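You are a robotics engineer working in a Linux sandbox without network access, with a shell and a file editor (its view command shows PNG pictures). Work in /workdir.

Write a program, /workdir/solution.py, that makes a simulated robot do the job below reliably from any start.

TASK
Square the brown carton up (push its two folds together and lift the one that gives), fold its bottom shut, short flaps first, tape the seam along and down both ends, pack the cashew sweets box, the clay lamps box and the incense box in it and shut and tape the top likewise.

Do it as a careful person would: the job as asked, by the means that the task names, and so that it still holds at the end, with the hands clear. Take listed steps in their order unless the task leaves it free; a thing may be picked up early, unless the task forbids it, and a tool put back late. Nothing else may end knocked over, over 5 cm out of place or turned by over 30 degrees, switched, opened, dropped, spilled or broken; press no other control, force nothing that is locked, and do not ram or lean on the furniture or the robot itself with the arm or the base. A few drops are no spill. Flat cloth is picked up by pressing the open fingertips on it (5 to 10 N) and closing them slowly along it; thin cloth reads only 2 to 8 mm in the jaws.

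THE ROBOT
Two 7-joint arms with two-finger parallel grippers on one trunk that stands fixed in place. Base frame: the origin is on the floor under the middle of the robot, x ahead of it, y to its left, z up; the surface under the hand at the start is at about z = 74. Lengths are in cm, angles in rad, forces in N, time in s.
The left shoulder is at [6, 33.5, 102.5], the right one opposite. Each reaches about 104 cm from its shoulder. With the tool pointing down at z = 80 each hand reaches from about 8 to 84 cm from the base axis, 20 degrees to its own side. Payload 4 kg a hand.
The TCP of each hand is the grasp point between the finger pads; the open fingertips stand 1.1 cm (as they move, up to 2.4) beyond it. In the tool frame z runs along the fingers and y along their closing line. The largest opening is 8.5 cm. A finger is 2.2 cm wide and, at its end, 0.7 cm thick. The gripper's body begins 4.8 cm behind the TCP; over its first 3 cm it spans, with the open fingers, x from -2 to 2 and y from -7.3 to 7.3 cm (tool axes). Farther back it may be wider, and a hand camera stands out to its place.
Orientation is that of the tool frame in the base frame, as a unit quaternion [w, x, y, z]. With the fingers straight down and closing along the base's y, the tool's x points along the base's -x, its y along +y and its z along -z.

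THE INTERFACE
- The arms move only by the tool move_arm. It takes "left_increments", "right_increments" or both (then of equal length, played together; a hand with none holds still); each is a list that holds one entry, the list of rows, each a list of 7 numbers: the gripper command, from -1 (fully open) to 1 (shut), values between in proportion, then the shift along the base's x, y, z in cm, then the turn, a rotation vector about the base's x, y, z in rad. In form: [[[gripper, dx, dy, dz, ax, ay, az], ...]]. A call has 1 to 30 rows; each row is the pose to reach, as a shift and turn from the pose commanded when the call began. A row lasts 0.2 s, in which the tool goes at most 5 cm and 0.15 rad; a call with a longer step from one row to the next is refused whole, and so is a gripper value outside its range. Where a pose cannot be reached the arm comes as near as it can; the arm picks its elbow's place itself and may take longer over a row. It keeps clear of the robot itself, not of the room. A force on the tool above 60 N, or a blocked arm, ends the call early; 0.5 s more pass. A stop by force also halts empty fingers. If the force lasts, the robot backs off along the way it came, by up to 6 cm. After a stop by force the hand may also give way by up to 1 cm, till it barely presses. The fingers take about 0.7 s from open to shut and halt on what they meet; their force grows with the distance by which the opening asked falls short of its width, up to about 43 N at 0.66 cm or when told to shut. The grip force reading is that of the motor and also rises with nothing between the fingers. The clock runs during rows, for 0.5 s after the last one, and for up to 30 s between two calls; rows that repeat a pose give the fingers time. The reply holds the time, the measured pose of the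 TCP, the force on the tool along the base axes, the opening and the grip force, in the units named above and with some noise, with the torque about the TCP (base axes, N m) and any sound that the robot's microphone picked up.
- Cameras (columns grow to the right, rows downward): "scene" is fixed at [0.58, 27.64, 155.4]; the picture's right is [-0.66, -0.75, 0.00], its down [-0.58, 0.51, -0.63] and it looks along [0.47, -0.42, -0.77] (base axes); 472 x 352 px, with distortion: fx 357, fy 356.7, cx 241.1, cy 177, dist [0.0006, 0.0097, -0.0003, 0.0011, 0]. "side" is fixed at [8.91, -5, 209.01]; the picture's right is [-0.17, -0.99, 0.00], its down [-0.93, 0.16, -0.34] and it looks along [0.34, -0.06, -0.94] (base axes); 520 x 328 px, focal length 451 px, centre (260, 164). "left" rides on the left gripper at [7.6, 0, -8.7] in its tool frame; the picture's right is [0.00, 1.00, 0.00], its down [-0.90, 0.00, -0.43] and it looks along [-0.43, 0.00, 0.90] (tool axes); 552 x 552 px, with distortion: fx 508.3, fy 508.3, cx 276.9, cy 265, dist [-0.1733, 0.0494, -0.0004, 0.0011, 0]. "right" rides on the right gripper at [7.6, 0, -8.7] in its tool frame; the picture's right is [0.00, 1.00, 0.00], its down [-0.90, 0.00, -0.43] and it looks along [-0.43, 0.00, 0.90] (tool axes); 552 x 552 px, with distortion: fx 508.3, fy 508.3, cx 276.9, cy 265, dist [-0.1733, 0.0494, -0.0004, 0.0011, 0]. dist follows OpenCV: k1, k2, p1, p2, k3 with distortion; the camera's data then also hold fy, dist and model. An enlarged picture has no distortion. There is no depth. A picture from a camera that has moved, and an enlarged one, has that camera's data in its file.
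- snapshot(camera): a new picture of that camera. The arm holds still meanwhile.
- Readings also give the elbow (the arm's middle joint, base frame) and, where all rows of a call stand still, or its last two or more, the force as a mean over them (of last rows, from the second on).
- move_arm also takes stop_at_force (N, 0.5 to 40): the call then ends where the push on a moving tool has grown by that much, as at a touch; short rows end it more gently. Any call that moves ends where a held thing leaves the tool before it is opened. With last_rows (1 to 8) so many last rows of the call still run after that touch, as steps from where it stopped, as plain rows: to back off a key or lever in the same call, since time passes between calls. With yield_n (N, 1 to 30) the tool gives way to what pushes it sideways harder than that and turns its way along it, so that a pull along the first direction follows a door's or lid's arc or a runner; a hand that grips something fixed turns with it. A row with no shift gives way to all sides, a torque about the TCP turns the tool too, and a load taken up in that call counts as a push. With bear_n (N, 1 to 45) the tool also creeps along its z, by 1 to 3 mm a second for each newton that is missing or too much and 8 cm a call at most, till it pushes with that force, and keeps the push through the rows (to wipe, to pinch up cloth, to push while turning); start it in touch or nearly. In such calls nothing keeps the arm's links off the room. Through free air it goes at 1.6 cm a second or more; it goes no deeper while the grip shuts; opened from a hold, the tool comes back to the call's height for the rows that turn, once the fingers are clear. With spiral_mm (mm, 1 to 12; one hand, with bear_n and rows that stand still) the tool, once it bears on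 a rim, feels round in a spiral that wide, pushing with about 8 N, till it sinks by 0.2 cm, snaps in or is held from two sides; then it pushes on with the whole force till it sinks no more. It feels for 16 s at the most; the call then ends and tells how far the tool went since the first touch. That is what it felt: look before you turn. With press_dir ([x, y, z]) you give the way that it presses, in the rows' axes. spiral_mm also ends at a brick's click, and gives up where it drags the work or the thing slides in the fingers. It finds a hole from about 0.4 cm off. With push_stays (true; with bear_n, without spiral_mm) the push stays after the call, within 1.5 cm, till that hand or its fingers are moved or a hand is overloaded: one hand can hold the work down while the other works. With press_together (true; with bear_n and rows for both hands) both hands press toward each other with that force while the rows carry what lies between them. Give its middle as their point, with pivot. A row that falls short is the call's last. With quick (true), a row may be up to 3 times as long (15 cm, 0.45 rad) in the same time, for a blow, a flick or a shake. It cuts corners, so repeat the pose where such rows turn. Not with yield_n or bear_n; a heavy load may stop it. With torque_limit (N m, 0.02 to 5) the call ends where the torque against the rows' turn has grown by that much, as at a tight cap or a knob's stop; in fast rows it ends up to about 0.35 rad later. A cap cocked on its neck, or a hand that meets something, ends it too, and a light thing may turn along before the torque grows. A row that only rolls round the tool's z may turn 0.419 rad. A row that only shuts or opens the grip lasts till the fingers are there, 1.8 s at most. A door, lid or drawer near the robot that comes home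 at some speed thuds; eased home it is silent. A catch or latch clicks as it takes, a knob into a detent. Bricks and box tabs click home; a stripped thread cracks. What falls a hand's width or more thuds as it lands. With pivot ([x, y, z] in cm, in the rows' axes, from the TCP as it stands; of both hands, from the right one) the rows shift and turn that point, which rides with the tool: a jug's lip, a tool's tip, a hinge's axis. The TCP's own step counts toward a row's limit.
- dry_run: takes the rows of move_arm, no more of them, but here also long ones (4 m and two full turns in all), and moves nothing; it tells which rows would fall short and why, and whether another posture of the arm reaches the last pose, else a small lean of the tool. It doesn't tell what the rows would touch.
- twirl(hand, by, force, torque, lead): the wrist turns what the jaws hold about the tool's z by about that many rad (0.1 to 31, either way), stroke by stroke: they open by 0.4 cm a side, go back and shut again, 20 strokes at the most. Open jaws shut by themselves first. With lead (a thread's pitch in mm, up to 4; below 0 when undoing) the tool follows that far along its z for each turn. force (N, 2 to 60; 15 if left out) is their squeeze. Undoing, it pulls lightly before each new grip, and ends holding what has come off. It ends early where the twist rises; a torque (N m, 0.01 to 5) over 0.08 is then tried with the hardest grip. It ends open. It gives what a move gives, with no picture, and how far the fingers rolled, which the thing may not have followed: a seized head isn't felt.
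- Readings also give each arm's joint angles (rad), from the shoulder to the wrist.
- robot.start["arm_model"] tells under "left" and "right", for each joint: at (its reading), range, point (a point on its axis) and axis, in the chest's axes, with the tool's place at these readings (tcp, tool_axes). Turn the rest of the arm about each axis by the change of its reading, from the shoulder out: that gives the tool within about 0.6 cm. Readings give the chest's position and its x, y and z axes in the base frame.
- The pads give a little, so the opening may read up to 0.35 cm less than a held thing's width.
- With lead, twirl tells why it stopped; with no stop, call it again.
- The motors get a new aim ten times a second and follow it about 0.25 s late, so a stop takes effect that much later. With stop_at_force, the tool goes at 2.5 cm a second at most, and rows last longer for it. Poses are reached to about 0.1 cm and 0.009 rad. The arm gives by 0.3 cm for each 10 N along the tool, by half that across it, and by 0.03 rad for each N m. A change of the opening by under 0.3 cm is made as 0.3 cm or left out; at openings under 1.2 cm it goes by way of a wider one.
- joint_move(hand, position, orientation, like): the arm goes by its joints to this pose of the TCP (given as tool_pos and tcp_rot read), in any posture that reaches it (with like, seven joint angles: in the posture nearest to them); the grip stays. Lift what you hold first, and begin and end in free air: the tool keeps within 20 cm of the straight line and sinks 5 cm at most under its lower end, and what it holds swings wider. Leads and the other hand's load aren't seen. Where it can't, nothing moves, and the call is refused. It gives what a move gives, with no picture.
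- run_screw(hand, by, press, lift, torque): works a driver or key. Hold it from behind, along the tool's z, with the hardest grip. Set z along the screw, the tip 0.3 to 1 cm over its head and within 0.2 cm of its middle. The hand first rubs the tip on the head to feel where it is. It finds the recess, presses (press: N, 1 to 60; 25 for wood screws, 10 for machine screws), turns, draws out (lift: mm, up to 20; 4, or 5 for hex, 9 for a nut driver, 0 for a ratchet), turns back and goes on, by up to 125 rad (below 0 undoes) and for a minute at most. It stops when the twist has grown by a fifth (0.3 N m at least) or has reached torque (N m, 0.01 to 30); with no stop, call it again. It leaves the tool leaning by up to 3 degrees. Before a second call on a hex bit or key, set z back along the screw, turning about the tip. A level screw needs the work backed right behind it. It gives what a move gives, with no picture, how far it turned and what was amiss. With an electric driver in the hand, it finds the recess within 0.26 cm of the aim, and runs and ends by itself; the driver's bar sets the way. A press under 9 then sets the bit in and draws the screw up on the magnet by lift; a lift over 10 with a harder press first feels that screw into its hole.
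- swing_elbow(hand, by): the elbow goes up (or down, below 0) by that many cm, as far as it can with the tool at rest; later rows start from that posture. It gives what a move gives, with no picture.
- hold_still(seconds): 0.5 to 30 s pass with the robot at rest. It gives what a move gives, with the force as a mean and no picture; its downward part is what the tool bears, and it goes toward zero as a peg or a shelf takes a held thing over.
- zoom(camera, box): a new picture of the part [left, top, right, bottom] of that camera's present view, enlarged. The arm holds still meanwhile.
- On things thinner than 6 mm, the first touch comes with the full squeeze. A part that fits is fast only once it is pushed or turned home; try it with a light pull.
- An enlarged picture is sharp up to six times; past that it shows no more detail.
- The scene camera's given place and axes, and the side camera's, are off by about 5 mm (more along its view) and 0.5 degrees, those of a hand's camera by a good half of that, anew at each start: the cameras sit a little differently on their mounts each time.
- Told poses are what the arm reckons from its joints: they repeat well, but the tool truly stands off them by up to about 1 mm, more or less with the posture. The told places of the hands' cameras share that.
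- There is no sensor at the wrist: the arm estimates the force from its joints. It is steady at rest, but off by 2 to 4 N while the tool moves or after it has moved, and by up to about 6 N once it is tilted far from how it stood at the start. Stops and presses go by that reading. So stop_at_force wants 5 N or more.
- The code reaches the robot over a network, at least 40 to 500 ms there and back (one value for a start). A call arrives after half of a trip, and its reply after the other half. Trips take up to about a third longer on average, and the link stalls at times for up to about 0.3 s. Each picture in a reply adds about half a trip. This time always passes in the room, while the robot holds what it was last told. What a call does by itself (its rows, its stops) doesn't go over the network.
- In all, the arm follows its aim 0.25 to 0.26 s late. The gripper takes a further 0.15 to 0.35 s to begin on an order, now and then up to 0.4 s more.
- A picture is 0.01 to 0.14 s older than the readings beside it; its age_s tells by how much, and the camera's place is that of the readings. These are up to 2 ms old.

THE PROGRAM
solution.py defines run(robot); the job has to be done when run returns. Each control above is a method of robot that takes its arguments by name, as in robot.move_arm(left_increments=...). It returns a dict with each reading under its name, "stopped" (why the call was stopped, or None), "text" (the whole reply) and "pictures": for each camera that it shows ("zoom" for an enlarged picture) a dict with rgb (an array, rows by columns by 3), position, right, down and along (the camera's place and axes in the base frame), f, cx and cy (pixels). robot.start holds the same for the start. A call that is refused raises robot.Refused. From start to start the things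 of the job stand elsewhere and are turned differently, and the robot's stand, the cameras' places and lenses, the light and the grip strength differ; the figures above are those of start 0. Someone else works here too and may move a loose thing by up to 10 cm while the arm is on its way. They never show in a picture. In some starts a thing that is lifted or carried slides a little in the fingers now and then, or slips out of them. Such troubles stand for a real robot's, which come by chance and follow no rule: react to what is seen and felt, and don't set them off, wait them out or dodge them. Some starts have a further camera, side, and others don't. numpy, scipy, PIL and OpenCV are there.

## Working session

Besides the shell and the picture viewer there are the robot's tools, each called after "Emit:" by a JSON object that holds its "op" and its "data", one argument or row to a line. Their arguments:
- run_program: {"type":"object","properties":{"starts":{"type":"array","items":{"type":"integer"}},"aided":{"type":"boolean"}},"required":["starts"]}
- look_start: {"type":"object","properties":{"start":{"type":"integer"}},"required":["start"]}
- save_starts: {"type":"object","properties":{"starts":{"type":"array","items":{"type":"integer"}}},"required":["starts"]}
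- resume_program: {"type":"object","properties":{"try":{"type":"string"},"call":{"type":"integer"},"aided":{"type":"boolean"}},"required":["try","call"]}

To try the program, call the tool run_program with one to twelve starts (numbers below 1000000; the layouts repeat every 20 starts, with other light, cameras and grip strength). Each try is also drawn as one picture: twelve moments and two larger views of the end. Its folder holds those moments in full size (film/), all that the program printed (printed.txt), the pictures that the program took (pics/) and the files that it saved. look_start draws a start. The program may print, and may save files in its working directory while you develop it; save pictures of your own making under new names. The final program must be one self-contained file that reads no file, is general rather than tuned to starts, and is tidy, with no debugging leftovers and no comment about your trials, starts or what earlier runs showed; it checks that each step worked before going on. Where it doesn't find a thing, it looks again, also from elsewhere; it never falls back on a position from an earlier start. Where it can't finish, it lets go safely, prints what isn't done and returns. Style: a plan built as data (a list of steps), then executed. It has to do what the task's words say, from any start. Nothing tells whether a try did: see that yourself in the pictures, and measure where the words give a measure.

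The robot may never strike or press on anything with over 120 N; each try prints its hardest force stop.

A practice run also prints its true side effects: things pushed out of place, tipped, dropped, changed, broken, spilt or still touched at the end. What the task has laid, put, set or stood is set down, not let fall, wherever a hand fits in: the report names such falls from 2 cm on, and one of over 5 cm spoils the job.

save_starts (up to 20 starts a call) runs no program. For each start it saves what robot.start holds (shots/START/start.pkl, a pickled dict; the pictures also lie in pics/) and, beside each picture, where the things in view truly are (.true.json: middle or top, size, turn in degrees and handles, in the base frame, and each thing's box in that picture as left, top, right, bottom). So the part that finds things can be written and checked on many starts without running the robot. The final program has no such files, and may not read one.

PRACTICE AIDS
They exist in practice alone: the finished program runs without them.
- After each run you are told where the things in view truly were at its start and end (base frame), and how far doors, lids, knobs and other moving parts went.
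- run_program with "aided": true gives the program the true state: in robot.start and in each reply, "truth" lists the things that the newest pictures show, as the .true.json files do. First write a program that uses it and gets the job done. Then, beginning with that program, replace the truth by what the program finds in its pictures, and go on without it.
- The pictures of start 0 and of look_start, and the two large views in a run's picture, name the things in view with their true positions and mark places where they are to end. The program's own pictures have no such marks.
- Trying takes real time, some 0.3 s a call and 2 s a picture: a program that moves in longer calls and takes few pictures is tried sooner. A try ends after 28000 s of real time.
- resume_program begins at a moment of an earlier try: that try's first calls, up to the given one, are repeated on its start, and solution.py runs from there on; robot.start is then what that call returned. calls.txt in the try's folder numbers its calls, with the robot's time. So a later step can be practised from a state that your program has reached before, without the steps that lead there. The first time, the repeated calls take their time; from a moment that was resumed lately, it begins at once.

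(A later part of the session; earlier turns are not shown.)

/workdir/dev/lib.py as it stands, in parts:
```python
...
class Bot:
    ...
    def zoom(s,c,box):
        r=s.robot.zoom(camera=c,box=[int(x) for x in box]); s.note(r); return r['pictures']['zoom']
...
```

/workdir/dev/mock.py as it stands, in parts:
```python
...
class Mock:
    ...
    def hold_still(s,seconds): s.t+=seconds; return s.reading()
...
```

Emit:
{"op": "run_program", "data": {
  "starts": [31337,137],
  "aided": true
}}

```text
start 31337: the program ran to its end; ended at 150 s after 110 calls; force stops 0; side effects: none; picture: runs/084_start31337/film.png
truly, at the start (base frame, cm): brown carton middle [49.0, -5.1, 74.2], turned -75.0 degrees; cashew sweets box middle [41.8, 17.9, 75.7], turned 112.0 degrees; brown carton inside top [44.7, -6.3, 82.8], turned -75.0 degrees; clay lamps box middle [54.8, 19.9, 75.9], turned -116.0 degrees; incense box middle [67.8, 20.6, 75.2], turned -56.0 degrees; brown carton back wall middle [53.4, -21.5, 75.2], turned to 178.0 degrees (shut 90.0, open 0.0); brown carton back bottom flap middle [44.4, -23.9, 75.2], turned to 0.0 degrees (shut 90.0, open 0.0); brown carton right wall middle [54.4, -24.9, 74.5], turned to 2.0 degrees (shut 90.0, open 0.0); brown carton back top flap middle [62.5, -19.0, 75.2], turned to 0.0 degrees (shut 90.0, open 0.0); brown carton right bottom flap middle [45.7, -27.2, 74.5], turned to -0.0 degrees (shut 90.0, open 0.0); brown carton right top flap middle [63.0, -22.5, 74.5], turned to -0.0 degrees (shut 90.0, open 0.0); brown carton left wall middle [48.1, -1.7, 74.9], turned to 2.0 degrees (shut 90.0, open 0.0); brown carton front bottom flap middle [39.9, -7.5, 74.2], turned to 0.0 degrees (shut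 90.0, open 0.0); brown carton front top flap middle [58.1, -2.6, 74.2], turned to 0.0 degrees (shut 90.0, open 0.0); brown carton left bottom flap middle [39.4, -4.1, 74.9], turned to 0.0 degrees (shut 90.0, open 0.0); brown carton left top flap middle [56.8, 0.6, 74.9], turned to 0.0 degrees (shut 90.0, open 0.0)
truly, at the end (base frame, cm): brown carton middle [46.1, -6.2, 74.2], turned -88.0 degrees; cashew sweets box middle [42.3, 27.6, 75.7], turned 90.0 degrees; brown carton inside top [41.7, -6.4, 82.8], turned -88.0 degrees; clay lamps box middle [54.2, 27.8, 75.9], turned 90.0 degrees; incense box middle [67.8, 21.7, 75.2], turned -90.0 degrees; brown carton back top flap middle [55.5, -5.2, 91.5], turned to 0.0 degrees (shut 90.0, open 0.0); brown carton back wall middle [46.1, -5.5, 91.5], turned to 87.6 degrees (shut 90.0, open 0.0); brown carton back bottom flap middle [36.7, -5.8, 91.5], turned to 0.0 degrees (shut 90.0, open 0.0); brown carton left top flap middle [54.8, 6.6, 82.9], turned to -0.0 degrees (shut 90.0, open 0.0); brown carton left wall middle [45.8, 6.3, 82.9], turned to 92.4 degrees (shut 90.0, open 0.0); brown carton right wall middle [46.5, -18.0, 82.9], turned to 92.4 degrees (shut 90.0, open 0.0); brown carton right top flap middle [55.5, -17.8, 82.8], turned to -0.0 degrees (shut 90.0, open 0.0); brown carton right bottom flap middle [37.5, -18.3, 82.8], turned to -0.0 degrees (shut 90.0, open 0.0); brown carton left bottom flap middle [36.8, 6.1, 82.9], turned to -0.0 degrees (shut 90.0, open 0.0)
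truly, parts that move: brown carton back wall turns from 90 (shut) to 0 (open) degrees: 178 at the start, 45.3 to 178 on the way, 87.6 at the end; brown carton back bottom flap turns from 90 (shut) to 0 (open) degrees: 0 at the start, 0 to 0 on the way, 0 at the end; brown carton right wall turns from 90 (shut) to 0 (open) degrees: 2 at the start, 2 to 134.7 on the way, 92.4 at the end; brown carton back top flap turns from 90 (shut) to 0 (open) degrees: 0 at the start, 0 to 0 on the way, 0 at the end; brown carton right bottom flap turns from 90 (shut) to 0 (open) degrees: -0 at the start, -0 to -0 on the way, -0 at the end; brown carton right top flap turns from 90 (shut) to 0 (open) degrees: -0 at the start, -0 to -0 on the way, -0 at the end; brown carton left wall turns from 90 (shut) to 0 (open) degrees: 2 at the start, 2 to 134.7 on the way, 92.4 at the end; brown carton front bottom flap turns from 90 (shut) to 0 (open) degrees: 0 at the start, 0 to 0 on the way, 0 at the end
done to step 3, call 110, 149.7 s

start 137: the program ran to its end; ended at 144 s after 108 calls; force stops 0; side effects: none; picture: runs/084_start137/film.png
truly, at the start (base frame, cm): cashew sweets box middle [41.8, 17.9, 75.7], turned 112.0 degrees; brown carton inside top [44.7, -6.3, 82.8], turned -75.0 degrees; clay lamps box middle [54.8, 19.9, 75.9], turned -116.0 degrees; incense box middle [67.8, 20.6, 75.2], turned -56.0 degrees; brown carton back wall middle [53.4, -21.5, 75.2], turned to 178.0 degrees (shut 90.0, open 0.0); brown carton back bottom flap middle [44.4, -23.9, 75.2], turned to 0.0 degrees (shut 90.0, open 0.0); brown carton back top flap middle [62.5, -19.0, 75.2], turned to 0.0 degrees (shut 90.0, open 0.0); brown carton front bottom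 flap middle [39.9, -7.5, 74.2], turned to 0.0 degrees (shut 90.0, open 0.0); brown carton left wall middle [48.1, -1.7, 74.9], turned to 2.0 degrees (shut 90.0, open 0.0); brown carton left bottom flap middle [39.4, -4.1, 74.9], turned to 0.0 degrees (shut 90.0, open 0.0); brown carton front top flap middle [58.1, -2.6, 74.2], turned to 0.0 degrees (shut 90.0, open 0.0); brown carton left top flap middle [56.8, 0.6, 74.9], turned to 0.0 degrees (shut 90.0, open 0.0); red tape gun middle [53.9, -50.6, 76.9], turned 10.0 degrees; carton leaflet middle [90.0, -24.6, 87.3], turned -95.0 degrees
truly, at the end (base frame, cm): brown carton middle [45.9, -6.4, 74.2], turned -89.0 degrees; cashew sweets box middle [42.2, 27.5, 75.7], turned 90.0 degrees; brown carton inside top [41.5, -6.5, 82.8], turned -89.0 degrees; clay lamps box middle [54.1, 27.4, 75.9], turned 90.0 degrees; incense box middle [67.7, 21.4, 75.2], turned -90.0 degrees; brown carton back top flap middle [55.3, -6.1, 91.5], turned to 0.0 degrees (shut 90.0, open 0.0); brown carton back wall middle [45.9, -6.3, 91.5], turned to 89.8 degrees (shut 90.0, open 0.0); brown carton back bottom flap middle [36.5, -6.5, 91.5], turned to 0.0 degrees (shut 90.0, open 0.0); brown carton left top flap middle [54.7, 6.0, 82.9], turned to -0.0 degrees (shut 90.0, open 0.0); brown carton left wall middle [45.7, 5.8, 82.9], turned to 90.2 degrees (shut 90.0, open 0.0); brown carton right wall middle [46.2, -18.5, 82.9], turned to 90.2 degrees (shut 90.0, open 0.0); brown carton right top flap middle [55.2, -18.3, 82.9], turned to -0.0 degrees (shut 90.0, open 0.0); brown carton right bottom flap middle [37.2, -18.7, 82.9], turned to -0.0 degrees (shut 90.0, open 0.0); brown carton left bottom flap middle [36.7, 5.7, 82.9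], turned to -0.0 degrees (shut 90.0, open 0.0)
truly, parts that move: brown carton back wall turns from 90 (shut) to 0 (open) degrees: 178 at the start, 46.4 to 178 on the way, 89.8 at the end; brown carton back bottom flap turns from 90 (shut) to 0 (open) degrees: 0 at the start, 0 to 0 on the way, 0 at the end; brown carton back top flap turns from 90 (shut) to 0 (open) degrees: 0 at the start, 0 to 0 on the way, 0 at the end; brown carton front bottom flap turns from 90 (shut) to 0 (open) degrees: 0 at the start, 0 to 0 on the way, 0 at the end; brown carton left wall turns from 90 (shut) to 0 (open) degrees: 2 at the start, 2 to 133.6 on the way, 90.2 at the end; brown carton left bottom flap turns from 90 (shut) to 0 (open) degrees: 0 at the start, 0 to 0 on the way, -0 at the end; brown carton front top flap turns from 90 (shut) to 0 (open) degrees: 0 at the start, 0 to 0 on the way, 0 at the end; brown carton left top flap turns from 90 (shut) to 0 (open) degrees: 0 at the start, 0 to 0 on the way, -0 at the end
done to step 3, call 108, 143.7 s
```

View /workdir/v/ver1.png

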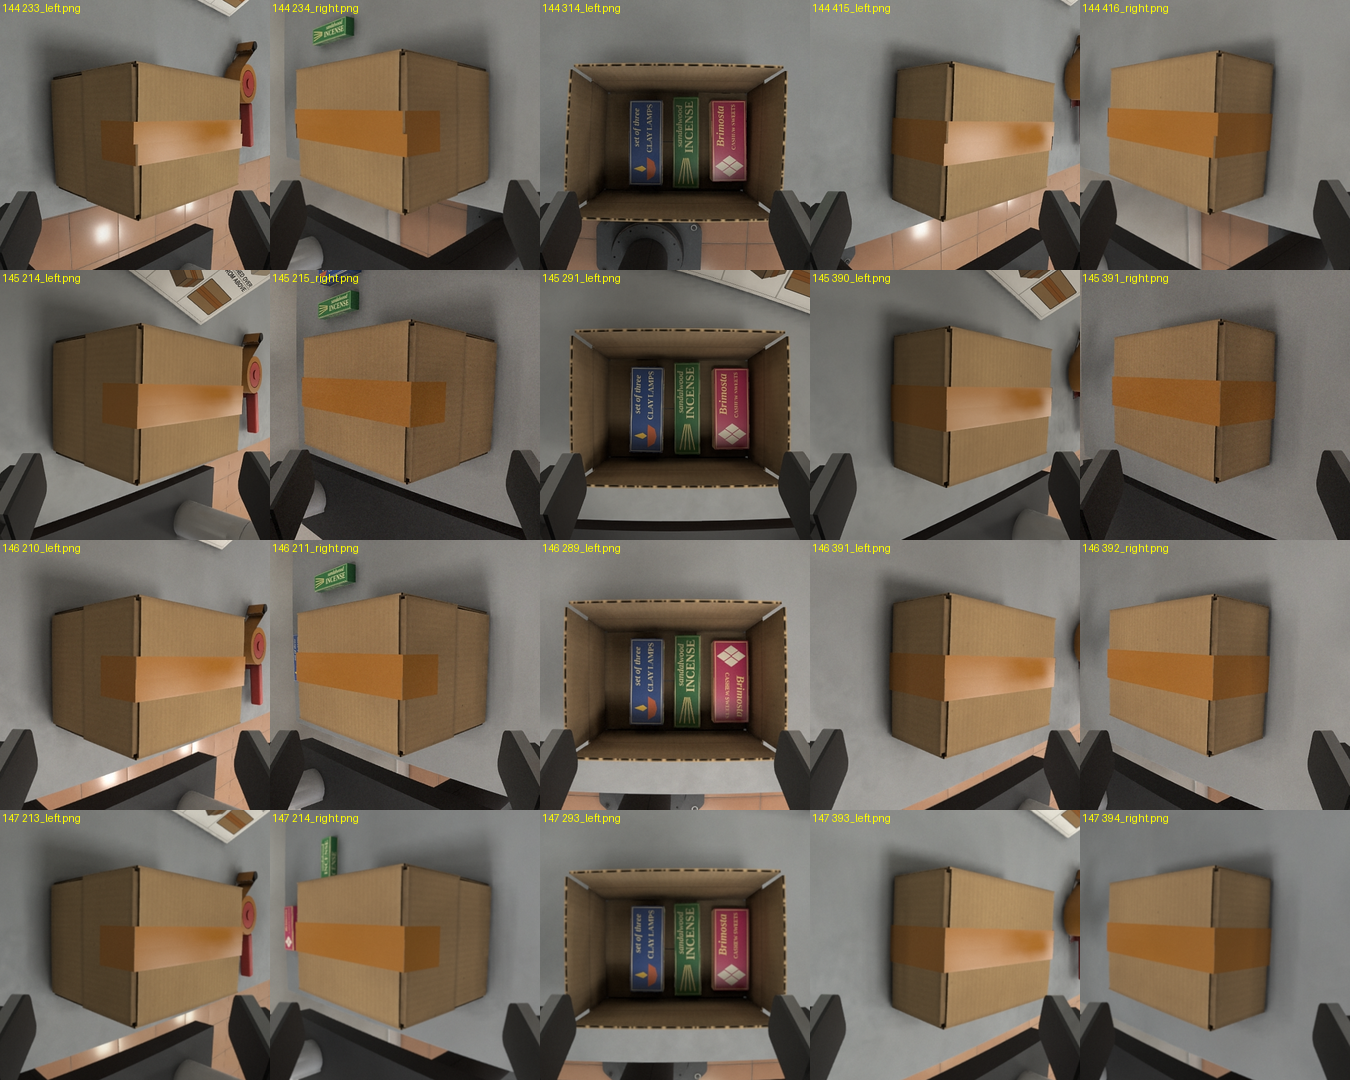

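View /workdir/v/ver2.png

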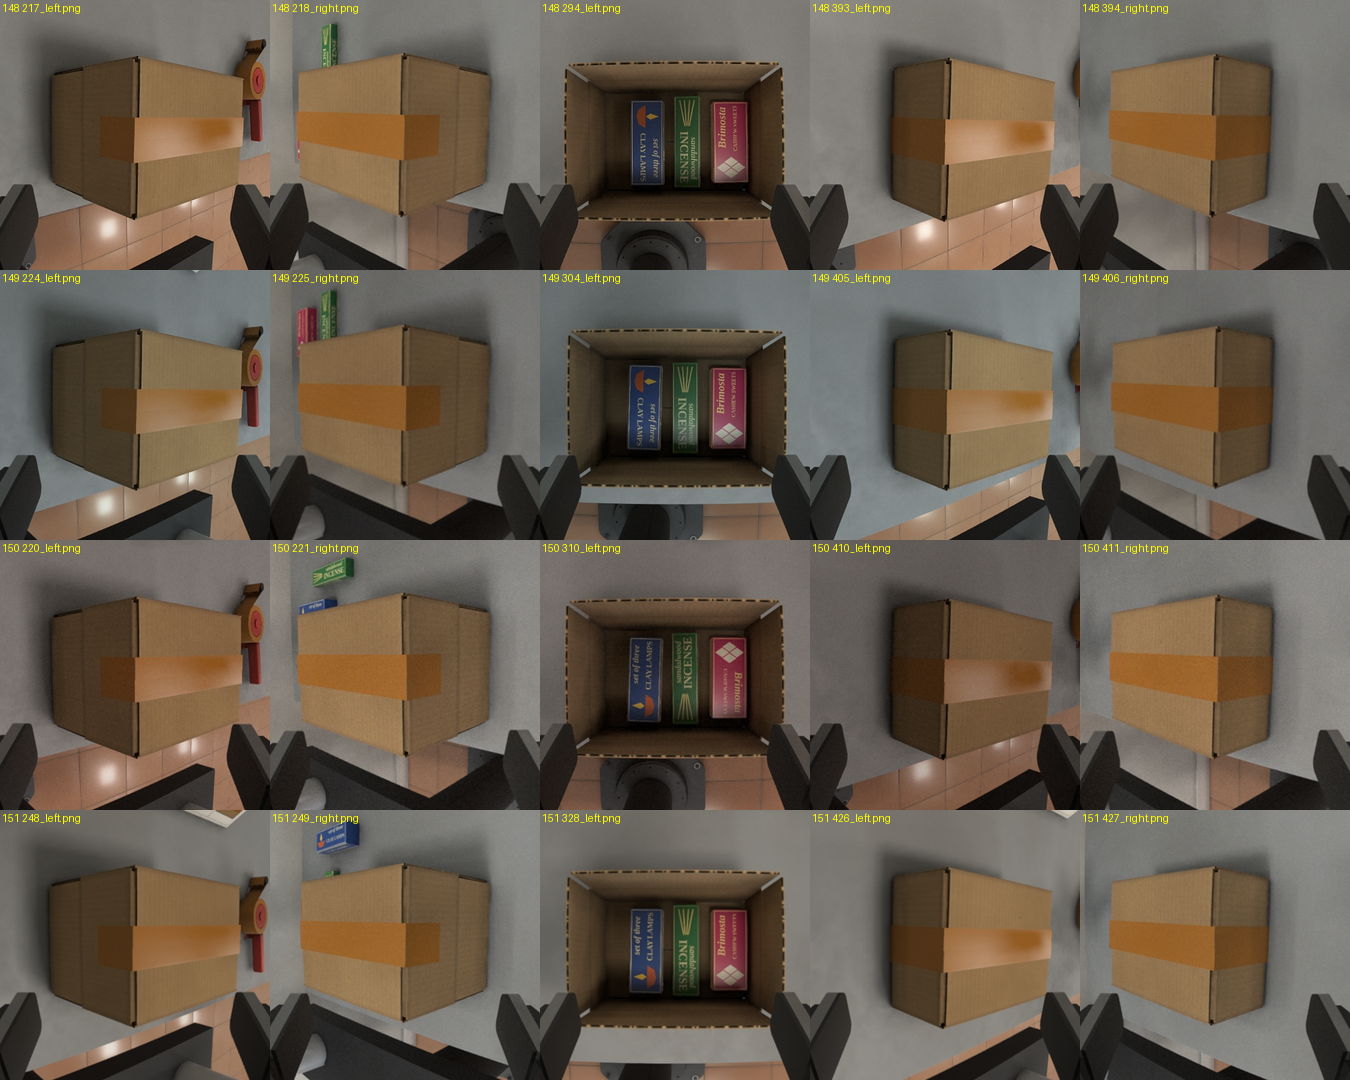

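View /workdir/v/ver3.png

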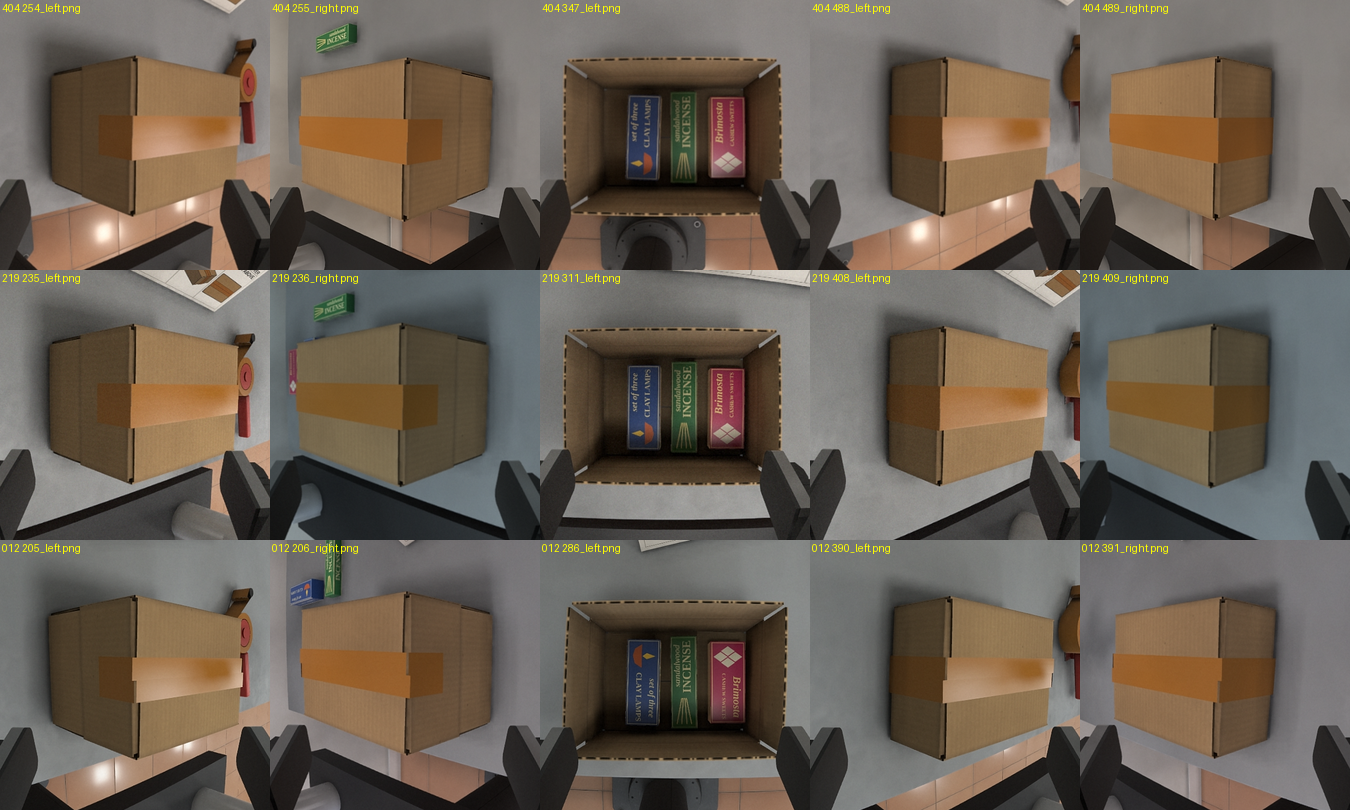

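```bash
cd /workdir; grep -n "== 3" -A200 runs/084_start31337/log.txt | grep -v "pic " | cut -c1-170 | head -70; cat > solution.py <<'EOF'
import numpy as np
def run(robot):
    r = robot.start
    print(r['right_tool_pos'], r['right_contact_force'], r['right_moment'], r.get('stopped'))
    for k in range(3):
        r = robot.snapshot(camera='scene')
        print([(t['name'][13:], t.get('now'), t['centre']) for t in r.get('truth', []) if t['name'] in ('brown carton', 'brown carton back wall', 'brown carton left wall')])
        if k == 0: robot.zoom(camera='scene', box=[20, 60, 320, 340])
        r = robot.hold_still(seconds=3)
        print('still', r['right_tool_pos'], r['right_contact_force'])
EOF
```

```text
106:== 3 square the carton up
107-57 94s _move:1999 L(46.0,6.6,78.2)F(0,0,-0)w0.0 R(47.7,-37.7,78.1)F(0,0,0)w0.0 | lw=2 C(46.3,-7.1,74.2)-88,0
108-58 96s square_up:1220 L(45.9,6.6,76.4)F(-1,2,2)w0.0 | lw=2 C(46.3,-7.1,74.2)-88,0 ! stopped in row 6 (left hand): TOUCH
109-59 97s square_up:1220 R(47.7,-37.8,76.4)F(-0,-0,2)w0.0 | lw=2 C(46.3,-7.1,74.2)-88,0 ! stopped in row 6 (right hand): TOUCH
110-60 98s _move:1999 L(45.9,6.6,76.4)F(-2,2,6)w0.0 R(47.7,-36.7,76.7)F(0,-1,-0)w0.0 | lw=2 C(46.2,-6.6,74.2)-88,0
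111-61 100s _move:1999 L(46.0,7.0,76.4)F(-1,6,6)w0.0 R(47.7,-36.2,76.7)F(0,-10,-1)w0.0 | lw=2 C(46.4,-6.1,74.2)-88,0
112-62 101s _move:1999 L(46.0,7.2,76.4)F(-0,10,8)w0.0 R(47.7,-35.9,76.7)F(1,-14,-0)w0.0 | lw=2 C(46.4,-5.8,74.2)-88,0
113-63 102s _move:1999 L(46.0,7.3,76.4)F(-0,12,8)w0.0 R(47.6,-35.8,76.7)F(1,-16,0)w0.0 | lw=2 C(46.4,-5.7,74.2)-88,0
114-64 108s _move:1999 L(46.1,7.6,76.6)F(1,4,2)w0.0 R(47.5,-32.0,86.8)F(0,-5,-0)w0.0 | lw=39.9 C(46.4,-5.6,74.2)-88,0
115-65 109s _move:1999 L(46.0,8.2,76.4)F(-1,4,-0)w0.0 R(47.3,-28.1,90.3)F(1,-4,2)w0.0 | lw=56.4 C(46.3,-5.5,74.3)-88,0
116-66 111s raise_elbow:543 L(46.0,8.2,76.3)F(-1,4,-2)w0.0 | lw=56.2 C(46.3,-5.5,74.2)-88,0 e(36,32,132)
117-67 112s _move:1999 L(46.1,8.6,76.3)F(0,5,-1)w0.0 R(47.2,-26.1,91.3)F(-0,-4,2)w0.0 | lw=64.6 C(46.3,-5.4,74.4)-88,1
118-68 114s raise_elbow:543 L(46.0,8.6,76.2)F(1,6,-0)w0.0 | lw=64.6 C(46.3,-5.4,74.3)-88,1 e(37,30,131)
119-69 116s _move:1999 L(46.1,8.9,76.1)F(1,3,-3)w0.0 R(46.9,-15.5,92.9)F(-0,-2,8)w0.0 | lw=103.2 C(46.3,-5.6,74.6)-88,2
120-70 119s _move:1999 L(45.4,21.0,98.4)F(1,-0,-2)w0.0 R(46.9,-15.4,92.9)F(0,-0,7)w0.0 | lw=101.4 C(46.3,-5.6,74.2)-88,0
121-71 120s _move:1997 R(46.8,-13.8,92.5)F(0,0,7)w0.0 | lw=106.9 C(46.3,-5.6,74.2)-88,0
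122-     part lw=106.9 C(46.3,-5.6,74.2)-88,0
123-73 121s _move:1997 R(46.8,-12.2,92.0)F(1,2,8)w0.0 | lw=112.6 C(46.3,-5.6,74.2)-88,0
124-     part lw=112.6 C(46.3,-5.6,74.2)-88,0
125-75 122s _move:1997 R(46.7,-10.8,91.3)F(1,1,6)w0.0 | lw=118.2 C(46.3,-5.7,74.2)-88,0
126-     part lw=118.3 C(46.3,-5.7,74.2)-88,0
127-77 123s _move:1997 R(46.5,-9.5,90.2)F(1,0,4)w0.0 | lw=125.4 C(46.1,-6.2,74.2)-88,0
128-     part lw=125.4 C(46.1,-6.2,74.2)-88,0
129-79 124s _move:1997 R(46.5,-8.2,89.0)F(-1,0,1)w0.0 | lw=131.7 C(46.1,-6.2,74.2)-88,0
130-     part lw=131.7 C(46.1,-6.2,74.2)-88,0
131-81 126s _move:1997 R(46.5,-7.6,88.5)F(0,-1,0)w0.0 | lw=134.7 C(46.1,-6.2,74.2)-88,0
132-     part lw=134.7 C(46.1,-6.2,74.2)-88,0
133-83 128s wait:540  | lw=134.5 C(46.1,-6.2,74.2)-88,0
134-     waited lw=134.5 C(46.1,-6.2,74.2)-88,0
135-85 131s wait:540  | lw=134.5 C(46.1,-6.2,74.2)-88,0
136-     waited lw=134.5 C(46.1,-6.2,74.2)-88,0
137-87 134s wait:540  | lw=134.5 C(46.1,-6.2,74.2)-88,0
138-     waited lw=134.5 C(46.1,-6.2,74.2)-88,0
139-89 137s wait:540  | lw=134.5 C(46.1,-6.2,74.2)-88,0
140-     waited lw=134.5 C(46.1,-6.2,74.2)-88,0
141-91 138s _move:1997 R(46.5,-9.3,90.2)F(-0,-0,-1)w0.0 | lw=126.1 C(46.1,-6.2,74.2)-88,0
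142-     part lw=126.1 C(46.1,-6.2,74.2)-88,0
143-93 139s _move:1997 R(46.6,-11.3,91.6)F(-0,1,-1)w0.0 | lw=117.6 C(46.1,-6.2,74.2)-88,0
144-     part lw=117.6 C(46.1,-6.2,74.2)-88,0
145-95 140s _move:1997 R(46.6,-13.3,92.7)F(-0,1,-1)w0.0 | lw=109.8 C(46.1,-6.2,74.2)-88,0
146-     part lw=109.8 C(46.1,-6.2,74.2)-88,0
147-97 141s _move:1997 R(46.8,-15.4,93.1)F(0,0,-1)w0.0 | lw=102.6 C(46.1,-6.2,74.2)-88,0
148-     part lw=102.6 C(46.1,-6.2,74.2)-88,0
149-99 142s _move:1997 R(46.8,-17.6,93.5)F(-1,1,-0)w0.0 | lw=95.2 C(46.1,-6.2,74.2)-88,0
150-     part lw=95.2 C(46.1,-6.2,74.2)-88,0
151-101 144s _move:1997 R(47.0,-19.8,93.5)F(0,0,0)w0.0 | lw=92.9 C(46.1,-6.2,74.2)-88,0
152-     part lw=92.7 C(46.1,-6.2,74.2)-88,0
153-103 145s _move:1997 R(47.0,-21.9,93.3)F(-2,1,-1)w0.0 | lw=92.4 C(46.1,-6.2,74.2)-88,0
154-     part lw=92.4 C(46.1,-6.2,74.2)-88,0
155-105 146s _move:1997 R(47.1,-24.1,92.7)F(0,0,-0)w0.0 | lw=92.4 C(46.1,-6.2,74.2)-88,0
156-     part lw=92.4 C(46.1,-6.2,74.2)-88,0
157-107 147s _move:1999 R(47.2,-27.2,100.7)F(-0,1,-1)w0.0 | lw=92.4 C(46.1,-6.2,74.2)-88,0
158-108 150s _move:1999 L(50.6,8.0,117.9)F(1,-1,1)w8.5 R(50.6,-22.6,117.9)F(-2,-0,-1)w8.5 | lw=92.4 C(46.1,-6.2,74.2)-88,0
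161-      fit carton (46.3,-5.8,1.6,2.3,0.1,0.7,0.0,-1.4) 0.85
162-   seen find_carton True (46.3,-5.8,1.6) skew 2.3 folds (0,1,0,-1)
163-   done 3 at call 110
```

Emit:
{"op": "resume_program", "data": {
  "try": "083_start31337",
  "call": 72,
  "aided": true
}}

```text
start 31337: the program ran to its end; ended at 140 s after 7 calls; force stops 0; side effects: gift carton back is still touched; picture: runs/085_start31337/film.png
truly, at the start (base frame, cm): brown carton middle [49.0, -5.1, 74.2], turned -75.0 degrees; cashew sweets box middle [41.8, 17.9, 75.7], turned 112.0 degrees; brown carton inside top [44.7, -6.3, 82.8], turned -75.0 degrees; clay lamps box middle [54.8, 19.9, 75.9], turned -116.0 degrees; incense box middle [67.8, 20.6, 75.2], turned -56.0 degrees; brown carton back wall middle [53.4, -21.5, 75.2], turned to 178.0 degrees (shut 90.0, open 0.0); brown carton back bottom flap middle [44.4, -23.9, 75.2], turned to 0.0 degrees (shut 90.0, open 0.0); brown carton right wall middle [54.4, -24.9, 74.5], turned to 2.0 degrees (shut 90.0, open 0.0); brown carton back top flap middle [62.5, -19.0, 75.2], turned to 0.0 degrees (shut 90.0, open 0.0); brown carton right bottom flap middle [45.7, -27.2, 74.5], turned to -0.0 degrees (shut 90.0, open 0.0); brown carton right top flap middle [63.0, -22.5, 74.5], turned to -0.0 degrees (shut 90.0, open 0.0); brown carton left wall middle [48.1, -1.7, 74.9], turned to 2.0 degrees (shut 90.0, open 0.0); brown carton front bottom flap middle [39.9, -7.5, 74.2], turned to 0.0 degrees (shut 90.0, open 0.0); brown carton front top flap middle [58.1, -2.6, 74.2], turned to 0.0 degrees (shut 90.0, open 0.0); brown carton left bottom flap middle [39.4, -4.1, 74.9], turned to 0.0 degrees (shut 90.0,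 open 0.0); brown carton left top flap middle [56.8, 0.6, 74.9], turned to 0.0 degrees (shut 90.0, open 0.0)
truly, at the end (base frame, cm): brown carton middle [46.0, -6.3, 74.2], turned -88.0 degrees; cashew sweets box middle [42.3, 27.6, 75.7], turned 90.0 degrees; brown carton inside top [41.5, -6.5, 82.8], turned -88.0 degrees; clay lamps box middle [54.3, 27.7, 75.9], turned 90.0 degrees; incense box middle [67.8, 21.7, 75.2], turned -90.0 degrees; brown carton right wall middle [46.6, -21.1, 82.4], turned to 72.3 degrees (shut 90.0, open 0.0); brown carton back wall middle [46.2, -11.5, 90.7], turned to 107.7 degrees (shut 90.0, open 0.0); brown carton right top flap middle [55.5, -20.7, 82.4], turned to -0.0 degrees (shut 90.0, open 0.0); brown carton right bottom flap middle [37.6, -21.4, 82.4], turned to -0.0 degrees (shut 90.0, open 0.0); brown carton back top flap middle [55.6, -11.1, 90.7], turned to 0.0 degrees (shut 90.0, open 0.0); brown carton back bottom flap middle [36.8, -11.8, 90.7], turned to 0.0 degrees (shut 90.0, open 0.0); brown carton left wall middle [45.6, 3.3, 82.5], turned to 72.3 degrees (shut 90.0, open 0.0); brown carton left top flap middle [54.6, 3.6, 82.5], turned to -0.0 degrees (shut 90.0, open 0.0); brown carton left bottom flap middle [36.7, 2.9, 82.5], turned to 0.0 degrees (shut 90.0, open 0.0); brown carton front top flap middle [55.4, -6.0, 74.2], turned to 0.1 degrees (shut 90.0, open 0.0); brown carton front bottom flap middle [36.6, -6.7, 74.2], turned to 0.0 degrees (shut 90.0, open 0.0)
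truly, parts that move: brown carton back wall turns from 90 (shut) to 0 (open) degrees: 178 at the start, 45 to 178 on the way, 107.7 at the end; brown carton back bottom flap turns from 90 (shut) to 0 (open) degrees: 0 at the start, 0 to 0 on the way, 0 at the end; brown carton right wall turns from 90 (shut) to 0 (open) degrees: 2 at the start, 2 to 135 on the way, 72.3 at the end; brown carton back top flap turns from 90 (shut) to 0 (open) degrees: 0 at the start, 0 to 0 on the way, 0 at the end; brown carton right bottom flap turns from 90 (shut) to 0 (open) degrees: -0 at the start, -0 to -0 on the way, -0 at the end; brown carton right top flap turns from 90 (shut) to 0 (open) degrees: -0 at the start, -0 to -0 on the way, -0 at the end; brown carton left wall turns from 90 (shut) to 0 (open) degrees: 2 at the start, 2 to 135 on the way, 72.3 at the end; brown carton front bottom flap turns from 90 (shut) to 0 (open) degrees: 0 at the start, 0 to 0 on the way, 0 at the end
[47.12, -24.39, 92.74] [-1.9, -1.9, 6.7] [-0.01, 0.31, 0.1] None
[('', None, [46.0, -6.4, 74.2]), ('back wall', 107.5, [46.2, -11.4, 90.8]), ('left wall', 72.5, [45.6, 3.3, 82.5])]
still [47.14, -24.41, 92.73] [-0.8, -1.8, 6.6]
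[('', None, [46.0, -6.3, 74.2]), ('back wall', 107.6, [46.2, -11.5, 90.8]), ('left wall', 72.4, [45.6, 3.3, 82.5])]
still [47.14, -24.41, 92.72] [-0.6, -1.7, 6.4]
[('', None, [46.0, -6.3, 74.2]), ('back wall', 107.7, [46.2, -11.5, 90.8]), ('left wall', 72.3, [45.6, 3.3, 82.5])]
still [47.15, -24.41, 92.72] [-0.6, -1.7, 6.4]
```

```bash
cd /workdir; for f in runs/*/log.txt; do awk '/== 3 square/{f=1} f&&/seen find_carton/{print FILENAME, $0; exit}' $f; done | awk '{print $1, $7}' | sed 's/runs.//; s/.log.txt//' | tail -70 | tr '\n' ';'; echo; cat dev/ed.py; cat dev/x_faults.py | head -70
```

```text
042_start19 0.4;042_start3 0.4;042_start5 -0.2;043_start12 0.3;043_start19 0.3;043_start2 -0.5;043_start5 0.4;051_start23 0.5;051_start24 -0.5;051_start31 -0.5;051_start32 0.6;051_start37 0.4;051_start39 1.6;052_start20 -0.1;052_start21 0.5;052_start22 1.1;052_start25 0.6;052_start26 0.1;052_start27 0.0;058_start28 0.7;058_start29 0.8;058_start30 -0.3;058_start38 -0.3;058_start57 0.4;060_start33 -0.2;060_start34 0.2;060_start35 -0.2;060_start36 0.0;060_start43 0.6;060_start44 0.5;060_start51 0.2;060_start59 1.6;060_start72 0.4;063_start40 -0.3;063_start41 0.3;063_start42 0.0;063_start45 0.6;063_start46 1.2;063_start47 -0.1;063_start55 0.9;063_start56 0.1;063_start63 0.5;063_start64 0.5;063_start77 -1.0;063_start92 0.1;066_start101 0.7;079_start101 1.6;079_start124 1.0;084_start137 0.2;084_start31337 2.3;
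D='/workdir/dev/src/'
import glob
def P(p): return glob.glob(D+p+'_*.py')[0] if len(p)==1 else p
def sub(p,a,b):
    p=P(p); s=open(p).read(); assert s.count(a)==1,(p,a,s.count(a)); open(p,'w').write(s.replace(a,b))
def between(p,a,b,new):
    p=P(p); s=open(p).read(); i=s.index(a); j=s.index(b,i) if b else len(s); open(p,'w').write(s[:i]+new+s[j:])

# injected faults: each is raised once, after the named caller's n-th move
_done = Counter()
_pm = Arms.move
def _move(self, speed=FAST, **ways):
    f = sys._getframe(1); names = []
    while f: names.append(f.f_code.co_name); f = f.f_back
    for key, (who, test, part) in FAULTS.items():
        if who in names and 'let_go' not in names and not _done[key] and test(speed, ways, names):
            _done[key] += 1
            _pm(self, speed, **{h: w[:max(1, int(len(w) * part))] for h, w in ways.items()})
            LOG('   INJECTED', key)
            raise Trouble('injected ' + key)
    return _pm(self, speed, **ways)
Arms.move = _move
ALL_FAULTS = dict(
    square=('swing_up', lambda s, w, n: s == SLOW, 1.0),
    tumble=('tumble', lambda s, w, n: s == STEADY, 0.3),
    fold=('fold_flaps', lambda s, w, n: 'press_down' in n, 1.0),
    swivel=('swivel', lambda s, w, n: s == STEADY, 0.5))
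```

```bash
cd /workdir; cat dev/src/b_vision.py
```

```text
# ---------------------------------------------------------------- seeing

CAMERA_AT = vec(7.6, 0, -8.7)
CAMERA_AXES = np.column_stack([Y, unit([-0.9, 0, -0.43]), unit([-0.43, 0, 0.9])])
PAD_OUTLINE = [(1.35, -2.5), (1.35, 0.65), (1.05, 0.95), (-0.7, 0.95), (-1.0, 0.65), (-1.0, -2.5)]


def looking(eye, target, up=X):
    """The aim that has a hand's camera at eye, looking at target."""
    along = unit(target - eye)
    right = unit(np.cross(along, up))
    axes = np.column_stack([right, np.cross(along, right), along]) @ CAMERA_AXES.T
    return Aim(eye - axes @ CAMERA_AT, axes, OPEN)


def table_colour(picture):
    """The colour of the grey table, the least warm of the large areas in a picture from above."""
    rgb = cv2.blur(picture["rgb"].astype(np.float32), (7, 7))[::4, ::4].reshape(-1, 3) + 1
    rgb = rgb[rgb.sum(1) > 0.6 * np.median(rgb.sum(1))]
    warmth = np.log(rgb[:, 0] / rgb[:, 2])
    return np.median(rgb[abs(warmth - np.percentile(warmth, 20)) < 0.06], axis=0)


def closed(mask, size):
    return cv2.morphologyEx(mask, cv2.MORPH_CLOSE, np.ones((size, size)))


def opened(mask, size):
    return cv2.morphologyEx(mask, cv2.MORPH_OPEN, np.ones((size, size)))


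def hull(points, like):
    return cv2.fillConvexPoly(np.zeros_like(like), cv2.convexHull(points), 1)


def with_print(mask, lit, off_table):
    """A box's colour, with its lettering and the light frame that is printed round its faces."""
    whole = mask.copy()
    for contour in cv2.findContours(closed(opened(mask & lit, 3), 15), cv2.RETR_EXTERNAL, cv2.CHAIN_APPROX_SIMPLE)[0]:
        body = hull(contour, mask)
        frame = round(FRAME_SHARE * cv2.distanceTransform(np.pad(body, 1), cv2.DIST_L2, 3).max())
        within = opened(mask & body, frame | 1)
        if within.any():
            brush = cv2.getStructuringElement(cv2.MORPH_ELLIPSE, (2 * frame + 1,) * 2)
            whole |= body | cv2.dilate(hull(cv2.findNonZero(within), mask), brush) & off_table
    return closed(whole, 13)


class View:
    """A hand camera's picture, freed of distortion, colour cast and the error of its mount."""

    def __init__(self, picture, grey, mount):
        self.axes = np.column_stack([picture["right"], picture["down"], picture["along"]])
        self.eye = picture["position"] + self.axes @ mount
        self.focal, self.centre = 0.95 * picture["f"], vec(picture["cx"], picture["cy"]) - 0.5
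        lens, plain = (np.array([[fx, 0, self.centre[0]], [0, fy, self.centre[1]], [0, 0, 1]])
                       for fx, fy in ((picture["f"], picture.get("fy", picture["f"])), (self.focal,) * 2))
        rgb = cv2.undistort(picture["rgb"], lens, np.array(picture.get("dist", [0.0] * 5)), None, plain)
        self.rgb = cv2.GaussianBlur(rgb.astype(np.float32), (0, 0), 1.0) / grey
        hue, saturation, value = cv2.split(cv2.cvtColor(self.rgb, cv2.COLOR_RGB2HSV))
        tinted = saturation * value > 0.05
        off_table = closed(cv2.medianBlur(np.uint8(saturation * (value + 0.15) > 0.1), 5), 11)
        self.masks = {"fingers": cv2.medianBlur(np.uint8((value < 0.5) & (saturation * value < 0.1)), 5)}
        for name, (middle, half, least) in COLOURS.items():
            mask = (abs(wrapped(hue - middle)) < half) & (saturation > least) & tinted
            mask = closed(cv2.medianBlur(mask.astype(np.uint8), 3), 5)
            self.masks[name] = with_print(mask, 1 - self.masks["fingers"], off_table) if name in BOXES else mask
        self.masks["tape gun and roll"] = closed(self.masks["tape gun"] | self.masks["tape roll"], 13)

    def pixels(self, points):
        seen = (points - self.eye) @ self.axes
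        return self.centre + self.focal * seen[..., :2] / np.maximum(seen[..., 2:], 1.0)

    def on_level(self, pixels, height):
        rays = np.column_stack([(pixels - self.centre) / self.focal, np.ones(len(pixels))]) @ self.axes.T
        return self.eye + rays * (TABLE + height - self.eye[2]) / np.minimum(rays[:, 2:], -0.05)

    def blobs(self, name, height, least_area, gap):
        """Middle and long axis of the largest patches of a colour, joined over gaps of so many cm."""
        scale = self.focal / (self.eye[2] - TABLE - height)
        mask = opened(self.masks[name], 3)
        _, labels = cv2.connectedComponents(cv2.dilate(mask, np.ones((1 + int(gap * scale),) * 2)))
        labels *= mask
        areas = np.bincount(labels.ravel())[1:] / scale ** 2
        for label in np.argsort(-areas)[:3]:
            if areas[label] > least_area:
                points = self.on_level(np.argwhere(labels == label + 1)[:, ::-1], height)
                ground = ((points - self.eye) @ self.axes[:, 2]) ** 3
                axis = np.linalg.eigh(np.cov(points[:, :2].T, aweights=ground))[1][:, 1]
                yield (*np.average(points[:, :2], 0, ground), np.degrees(np.arctan2(axis[1], axis[0])))

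    def features(self):
        """The pixels at which the picture has a distinct pattern, and a description of each."""
        shade = np.uint8(np.clip(128 + 70 * np.log(self.rgb.mean(2) + 0.05), 0, 255))
        spots, looks = cv2.SIFT_create(contrastThreshold=0.02).detectAndCompute(shade, None)
        return np.reshape([spot.pt for spot in spots], (-1, 2)), looks if spots else np.zeros((0, 128), np.float32)

    def outline(self, parts):
        """Points on the outline of convex parts, as weights of their corners, with outward normals."""
        corners = self.pixels(np.vstack(parts))
        covered = np.zeros(self.rgb.shape[:2], np.uint8)
        pick, first, weights, normals = np.eye(len(corners)), 0, [], []
        for part in parts:
            own = corners[first:first + len(part)].astype(np.float32)
            ring = first + cv2.convexHull(own, returnPoints=False)[:, 0]
            first += len(part)
            cv2.fillConvexPoly(covered, corners[ring].round().astype(np.int32), 1)
            for start, end in zip(ring, np.roll(ring, -1)):
                edge = corners[end] - corners[start]
                count = min(round(np.linalg.norm(edge) / 7), 80)
                for share in (np.arange(count) + 0.5) / max(count, 1):
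                    weights.append((1 - share) * pick[start] + share * pick[end])
                    normals.append(edge[::-1] * (1, -1) / np.hypot(*edge))
        weights, normals = np.reshape(weights, (-1, len(corners))), np.reshape(normals, (-1, 2))
        points = weights @ corners
        inside = ((points > 10) & (points < np.array(covered.shape[::-1]) - 10)).all(1)
        keep = inside & (sample(covered, points + 2.5 * normals) < 0.5)
        return weights[keep], normals[keep]

    def edges(self, name, points, normals, reach):
        """How far out from each point a colour ends, whether it does, and whether a finger hides it."""
        depth = 4 + reach // 3
        steps = np.arange(-reach - depth, reach + depth) + 0.5
        lines = points[:, None] + steps[:, None] * normals[:, None]
        sums = np.pad(np.cumsum(sample(self.masks[name], lines), axis=1), ((0, 0), (1, 0)))
        means = (sums[:, depth:] - sums[:, :-depth]) / depth
        offsets = np.arange(-reach, reach + 1)
        strength = means[:, :-depth] - 1.5 * means[:, depth:] - 0.1 * abs(offsets) / reach
        found = strength.max(1) > 0.3
        hidden = ~found & (sample(self.masks["fingers"], points - 3 * normals) > 0.5) & (name != "fingers")
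        return offsets[strength.argmax(1)], found, hidden


def sample(image, pixels):
    """The image's values at pixels, zero outside it."""
    columns, rows = np.moveaxis(np.round(pixels).astype(int), -1, 0)
    padded = np.pad(image, ((1, 1), (1, 1)) + ((0, 0),) * (image.ndim - 2))
    return padded[np.clip(rows + 1, 0, image.shape[0] + 1), np.clip(columns + 1, 0, image.shape[1] + 1)]


def fit(views, name, shape, guess, spread):
    """Adjust a shape's values till its outline lies on a colour's; also gives the share that does."""
    guess, spread = np.array(guess, float), np.array(spread, float)
    values = guess.copy()
    for reach in (30, 20, 12, 8, 5, 5):
        parts = shape(values)
        nudged = [np.vstack(shape(values + nudge)) for nudge in np.diag(spread / 100)]
        slopes, gaps, visible = [], [], 0
        for view in views:
            weights, normals = view.outline(parts)
            points = weights @ view.pixels(np.vstack(parts))
            gap, found, hidden = view.edges(name, points, normals, reach)
            moved = [((weights @ view.pixels(corners) - points) * normals).sum(1) for corners in nudged]
            slopes.append(100 * np.column_stack(moved)[found])
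            gaps.append(gap[found])
            visible += (~hidden).sum()
        slopes, gaps = np.vstack(slopes), np.concatenate(gaps)
        if len(gaps) < 10:
            return values, 0.0
        change = np.zeros(len(values))
        for slack in np.geomspace(reach, 1 + reach / 8, 5):
            trust = 0.1 / (1 + ((gaps - slopes @ change) / slack) ** 2)
            change = np.linalg.solve(slopes.T * trust @ slopes + np.eye(len(values)),
                                     slopes.T * trust @ gaps + (guess - values) / spread)
        values = values + change * spread
    return values, (abs(gaps - slopes @ change) < 3.5).sum() / visible


def best_fit(views, name, shape, guesses, spread):
    fits = [fit(views, name, shape, guess, spread) for guess in guesses]
    return max(fits, key=lambda result: result[1], default=(None, 0.0))


def mount_error(view, hand):
    """How far the camera sits from its told place, in its own axes, judged by the open finger pads."""
    pads = [np.array([(x, side * OPEN / 2, z) for x, z in PAD_OUTLINE]) @ hand.axes.T + hand.at for side in (1, -1)]
    guesses = [(0, 0, depth) for depth in (0, -0.8, 0.8)]
    shift, match = best_fit([view], "fingers", lambda by: [pad - view.axes @ by for pad in pads], guesses, [0.5] * 3)
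    return shift if match > 0.4 else np.zeros(3)


def first_edge(view, start, outward, length, contrast):
    """How far from start the first long straight edge crosses the table's plane, or the view ends."""
    steps, across = np.arange(0, length, 0.25), np.arange(-16, 16, 0.25)
    grid = start + steps[:, None, None] * outward + across[:, None] * np.cross(Z, outward)
    shade = np.log(cv2.blur(sample(view.rgb, view.pixels(grid)), (9, 3)) + 0.05)
    change = shade[4:] - shade[:-4]
    strength = np.percentile(abs(change[..., 1]) + 2 * abs(change[..., 0] - change[..., 2]), 40, axis=1)
    strong = np.flatnonzero(strength > contrast)
    return steps[strong[0] + 4] if len(strong) else length
```

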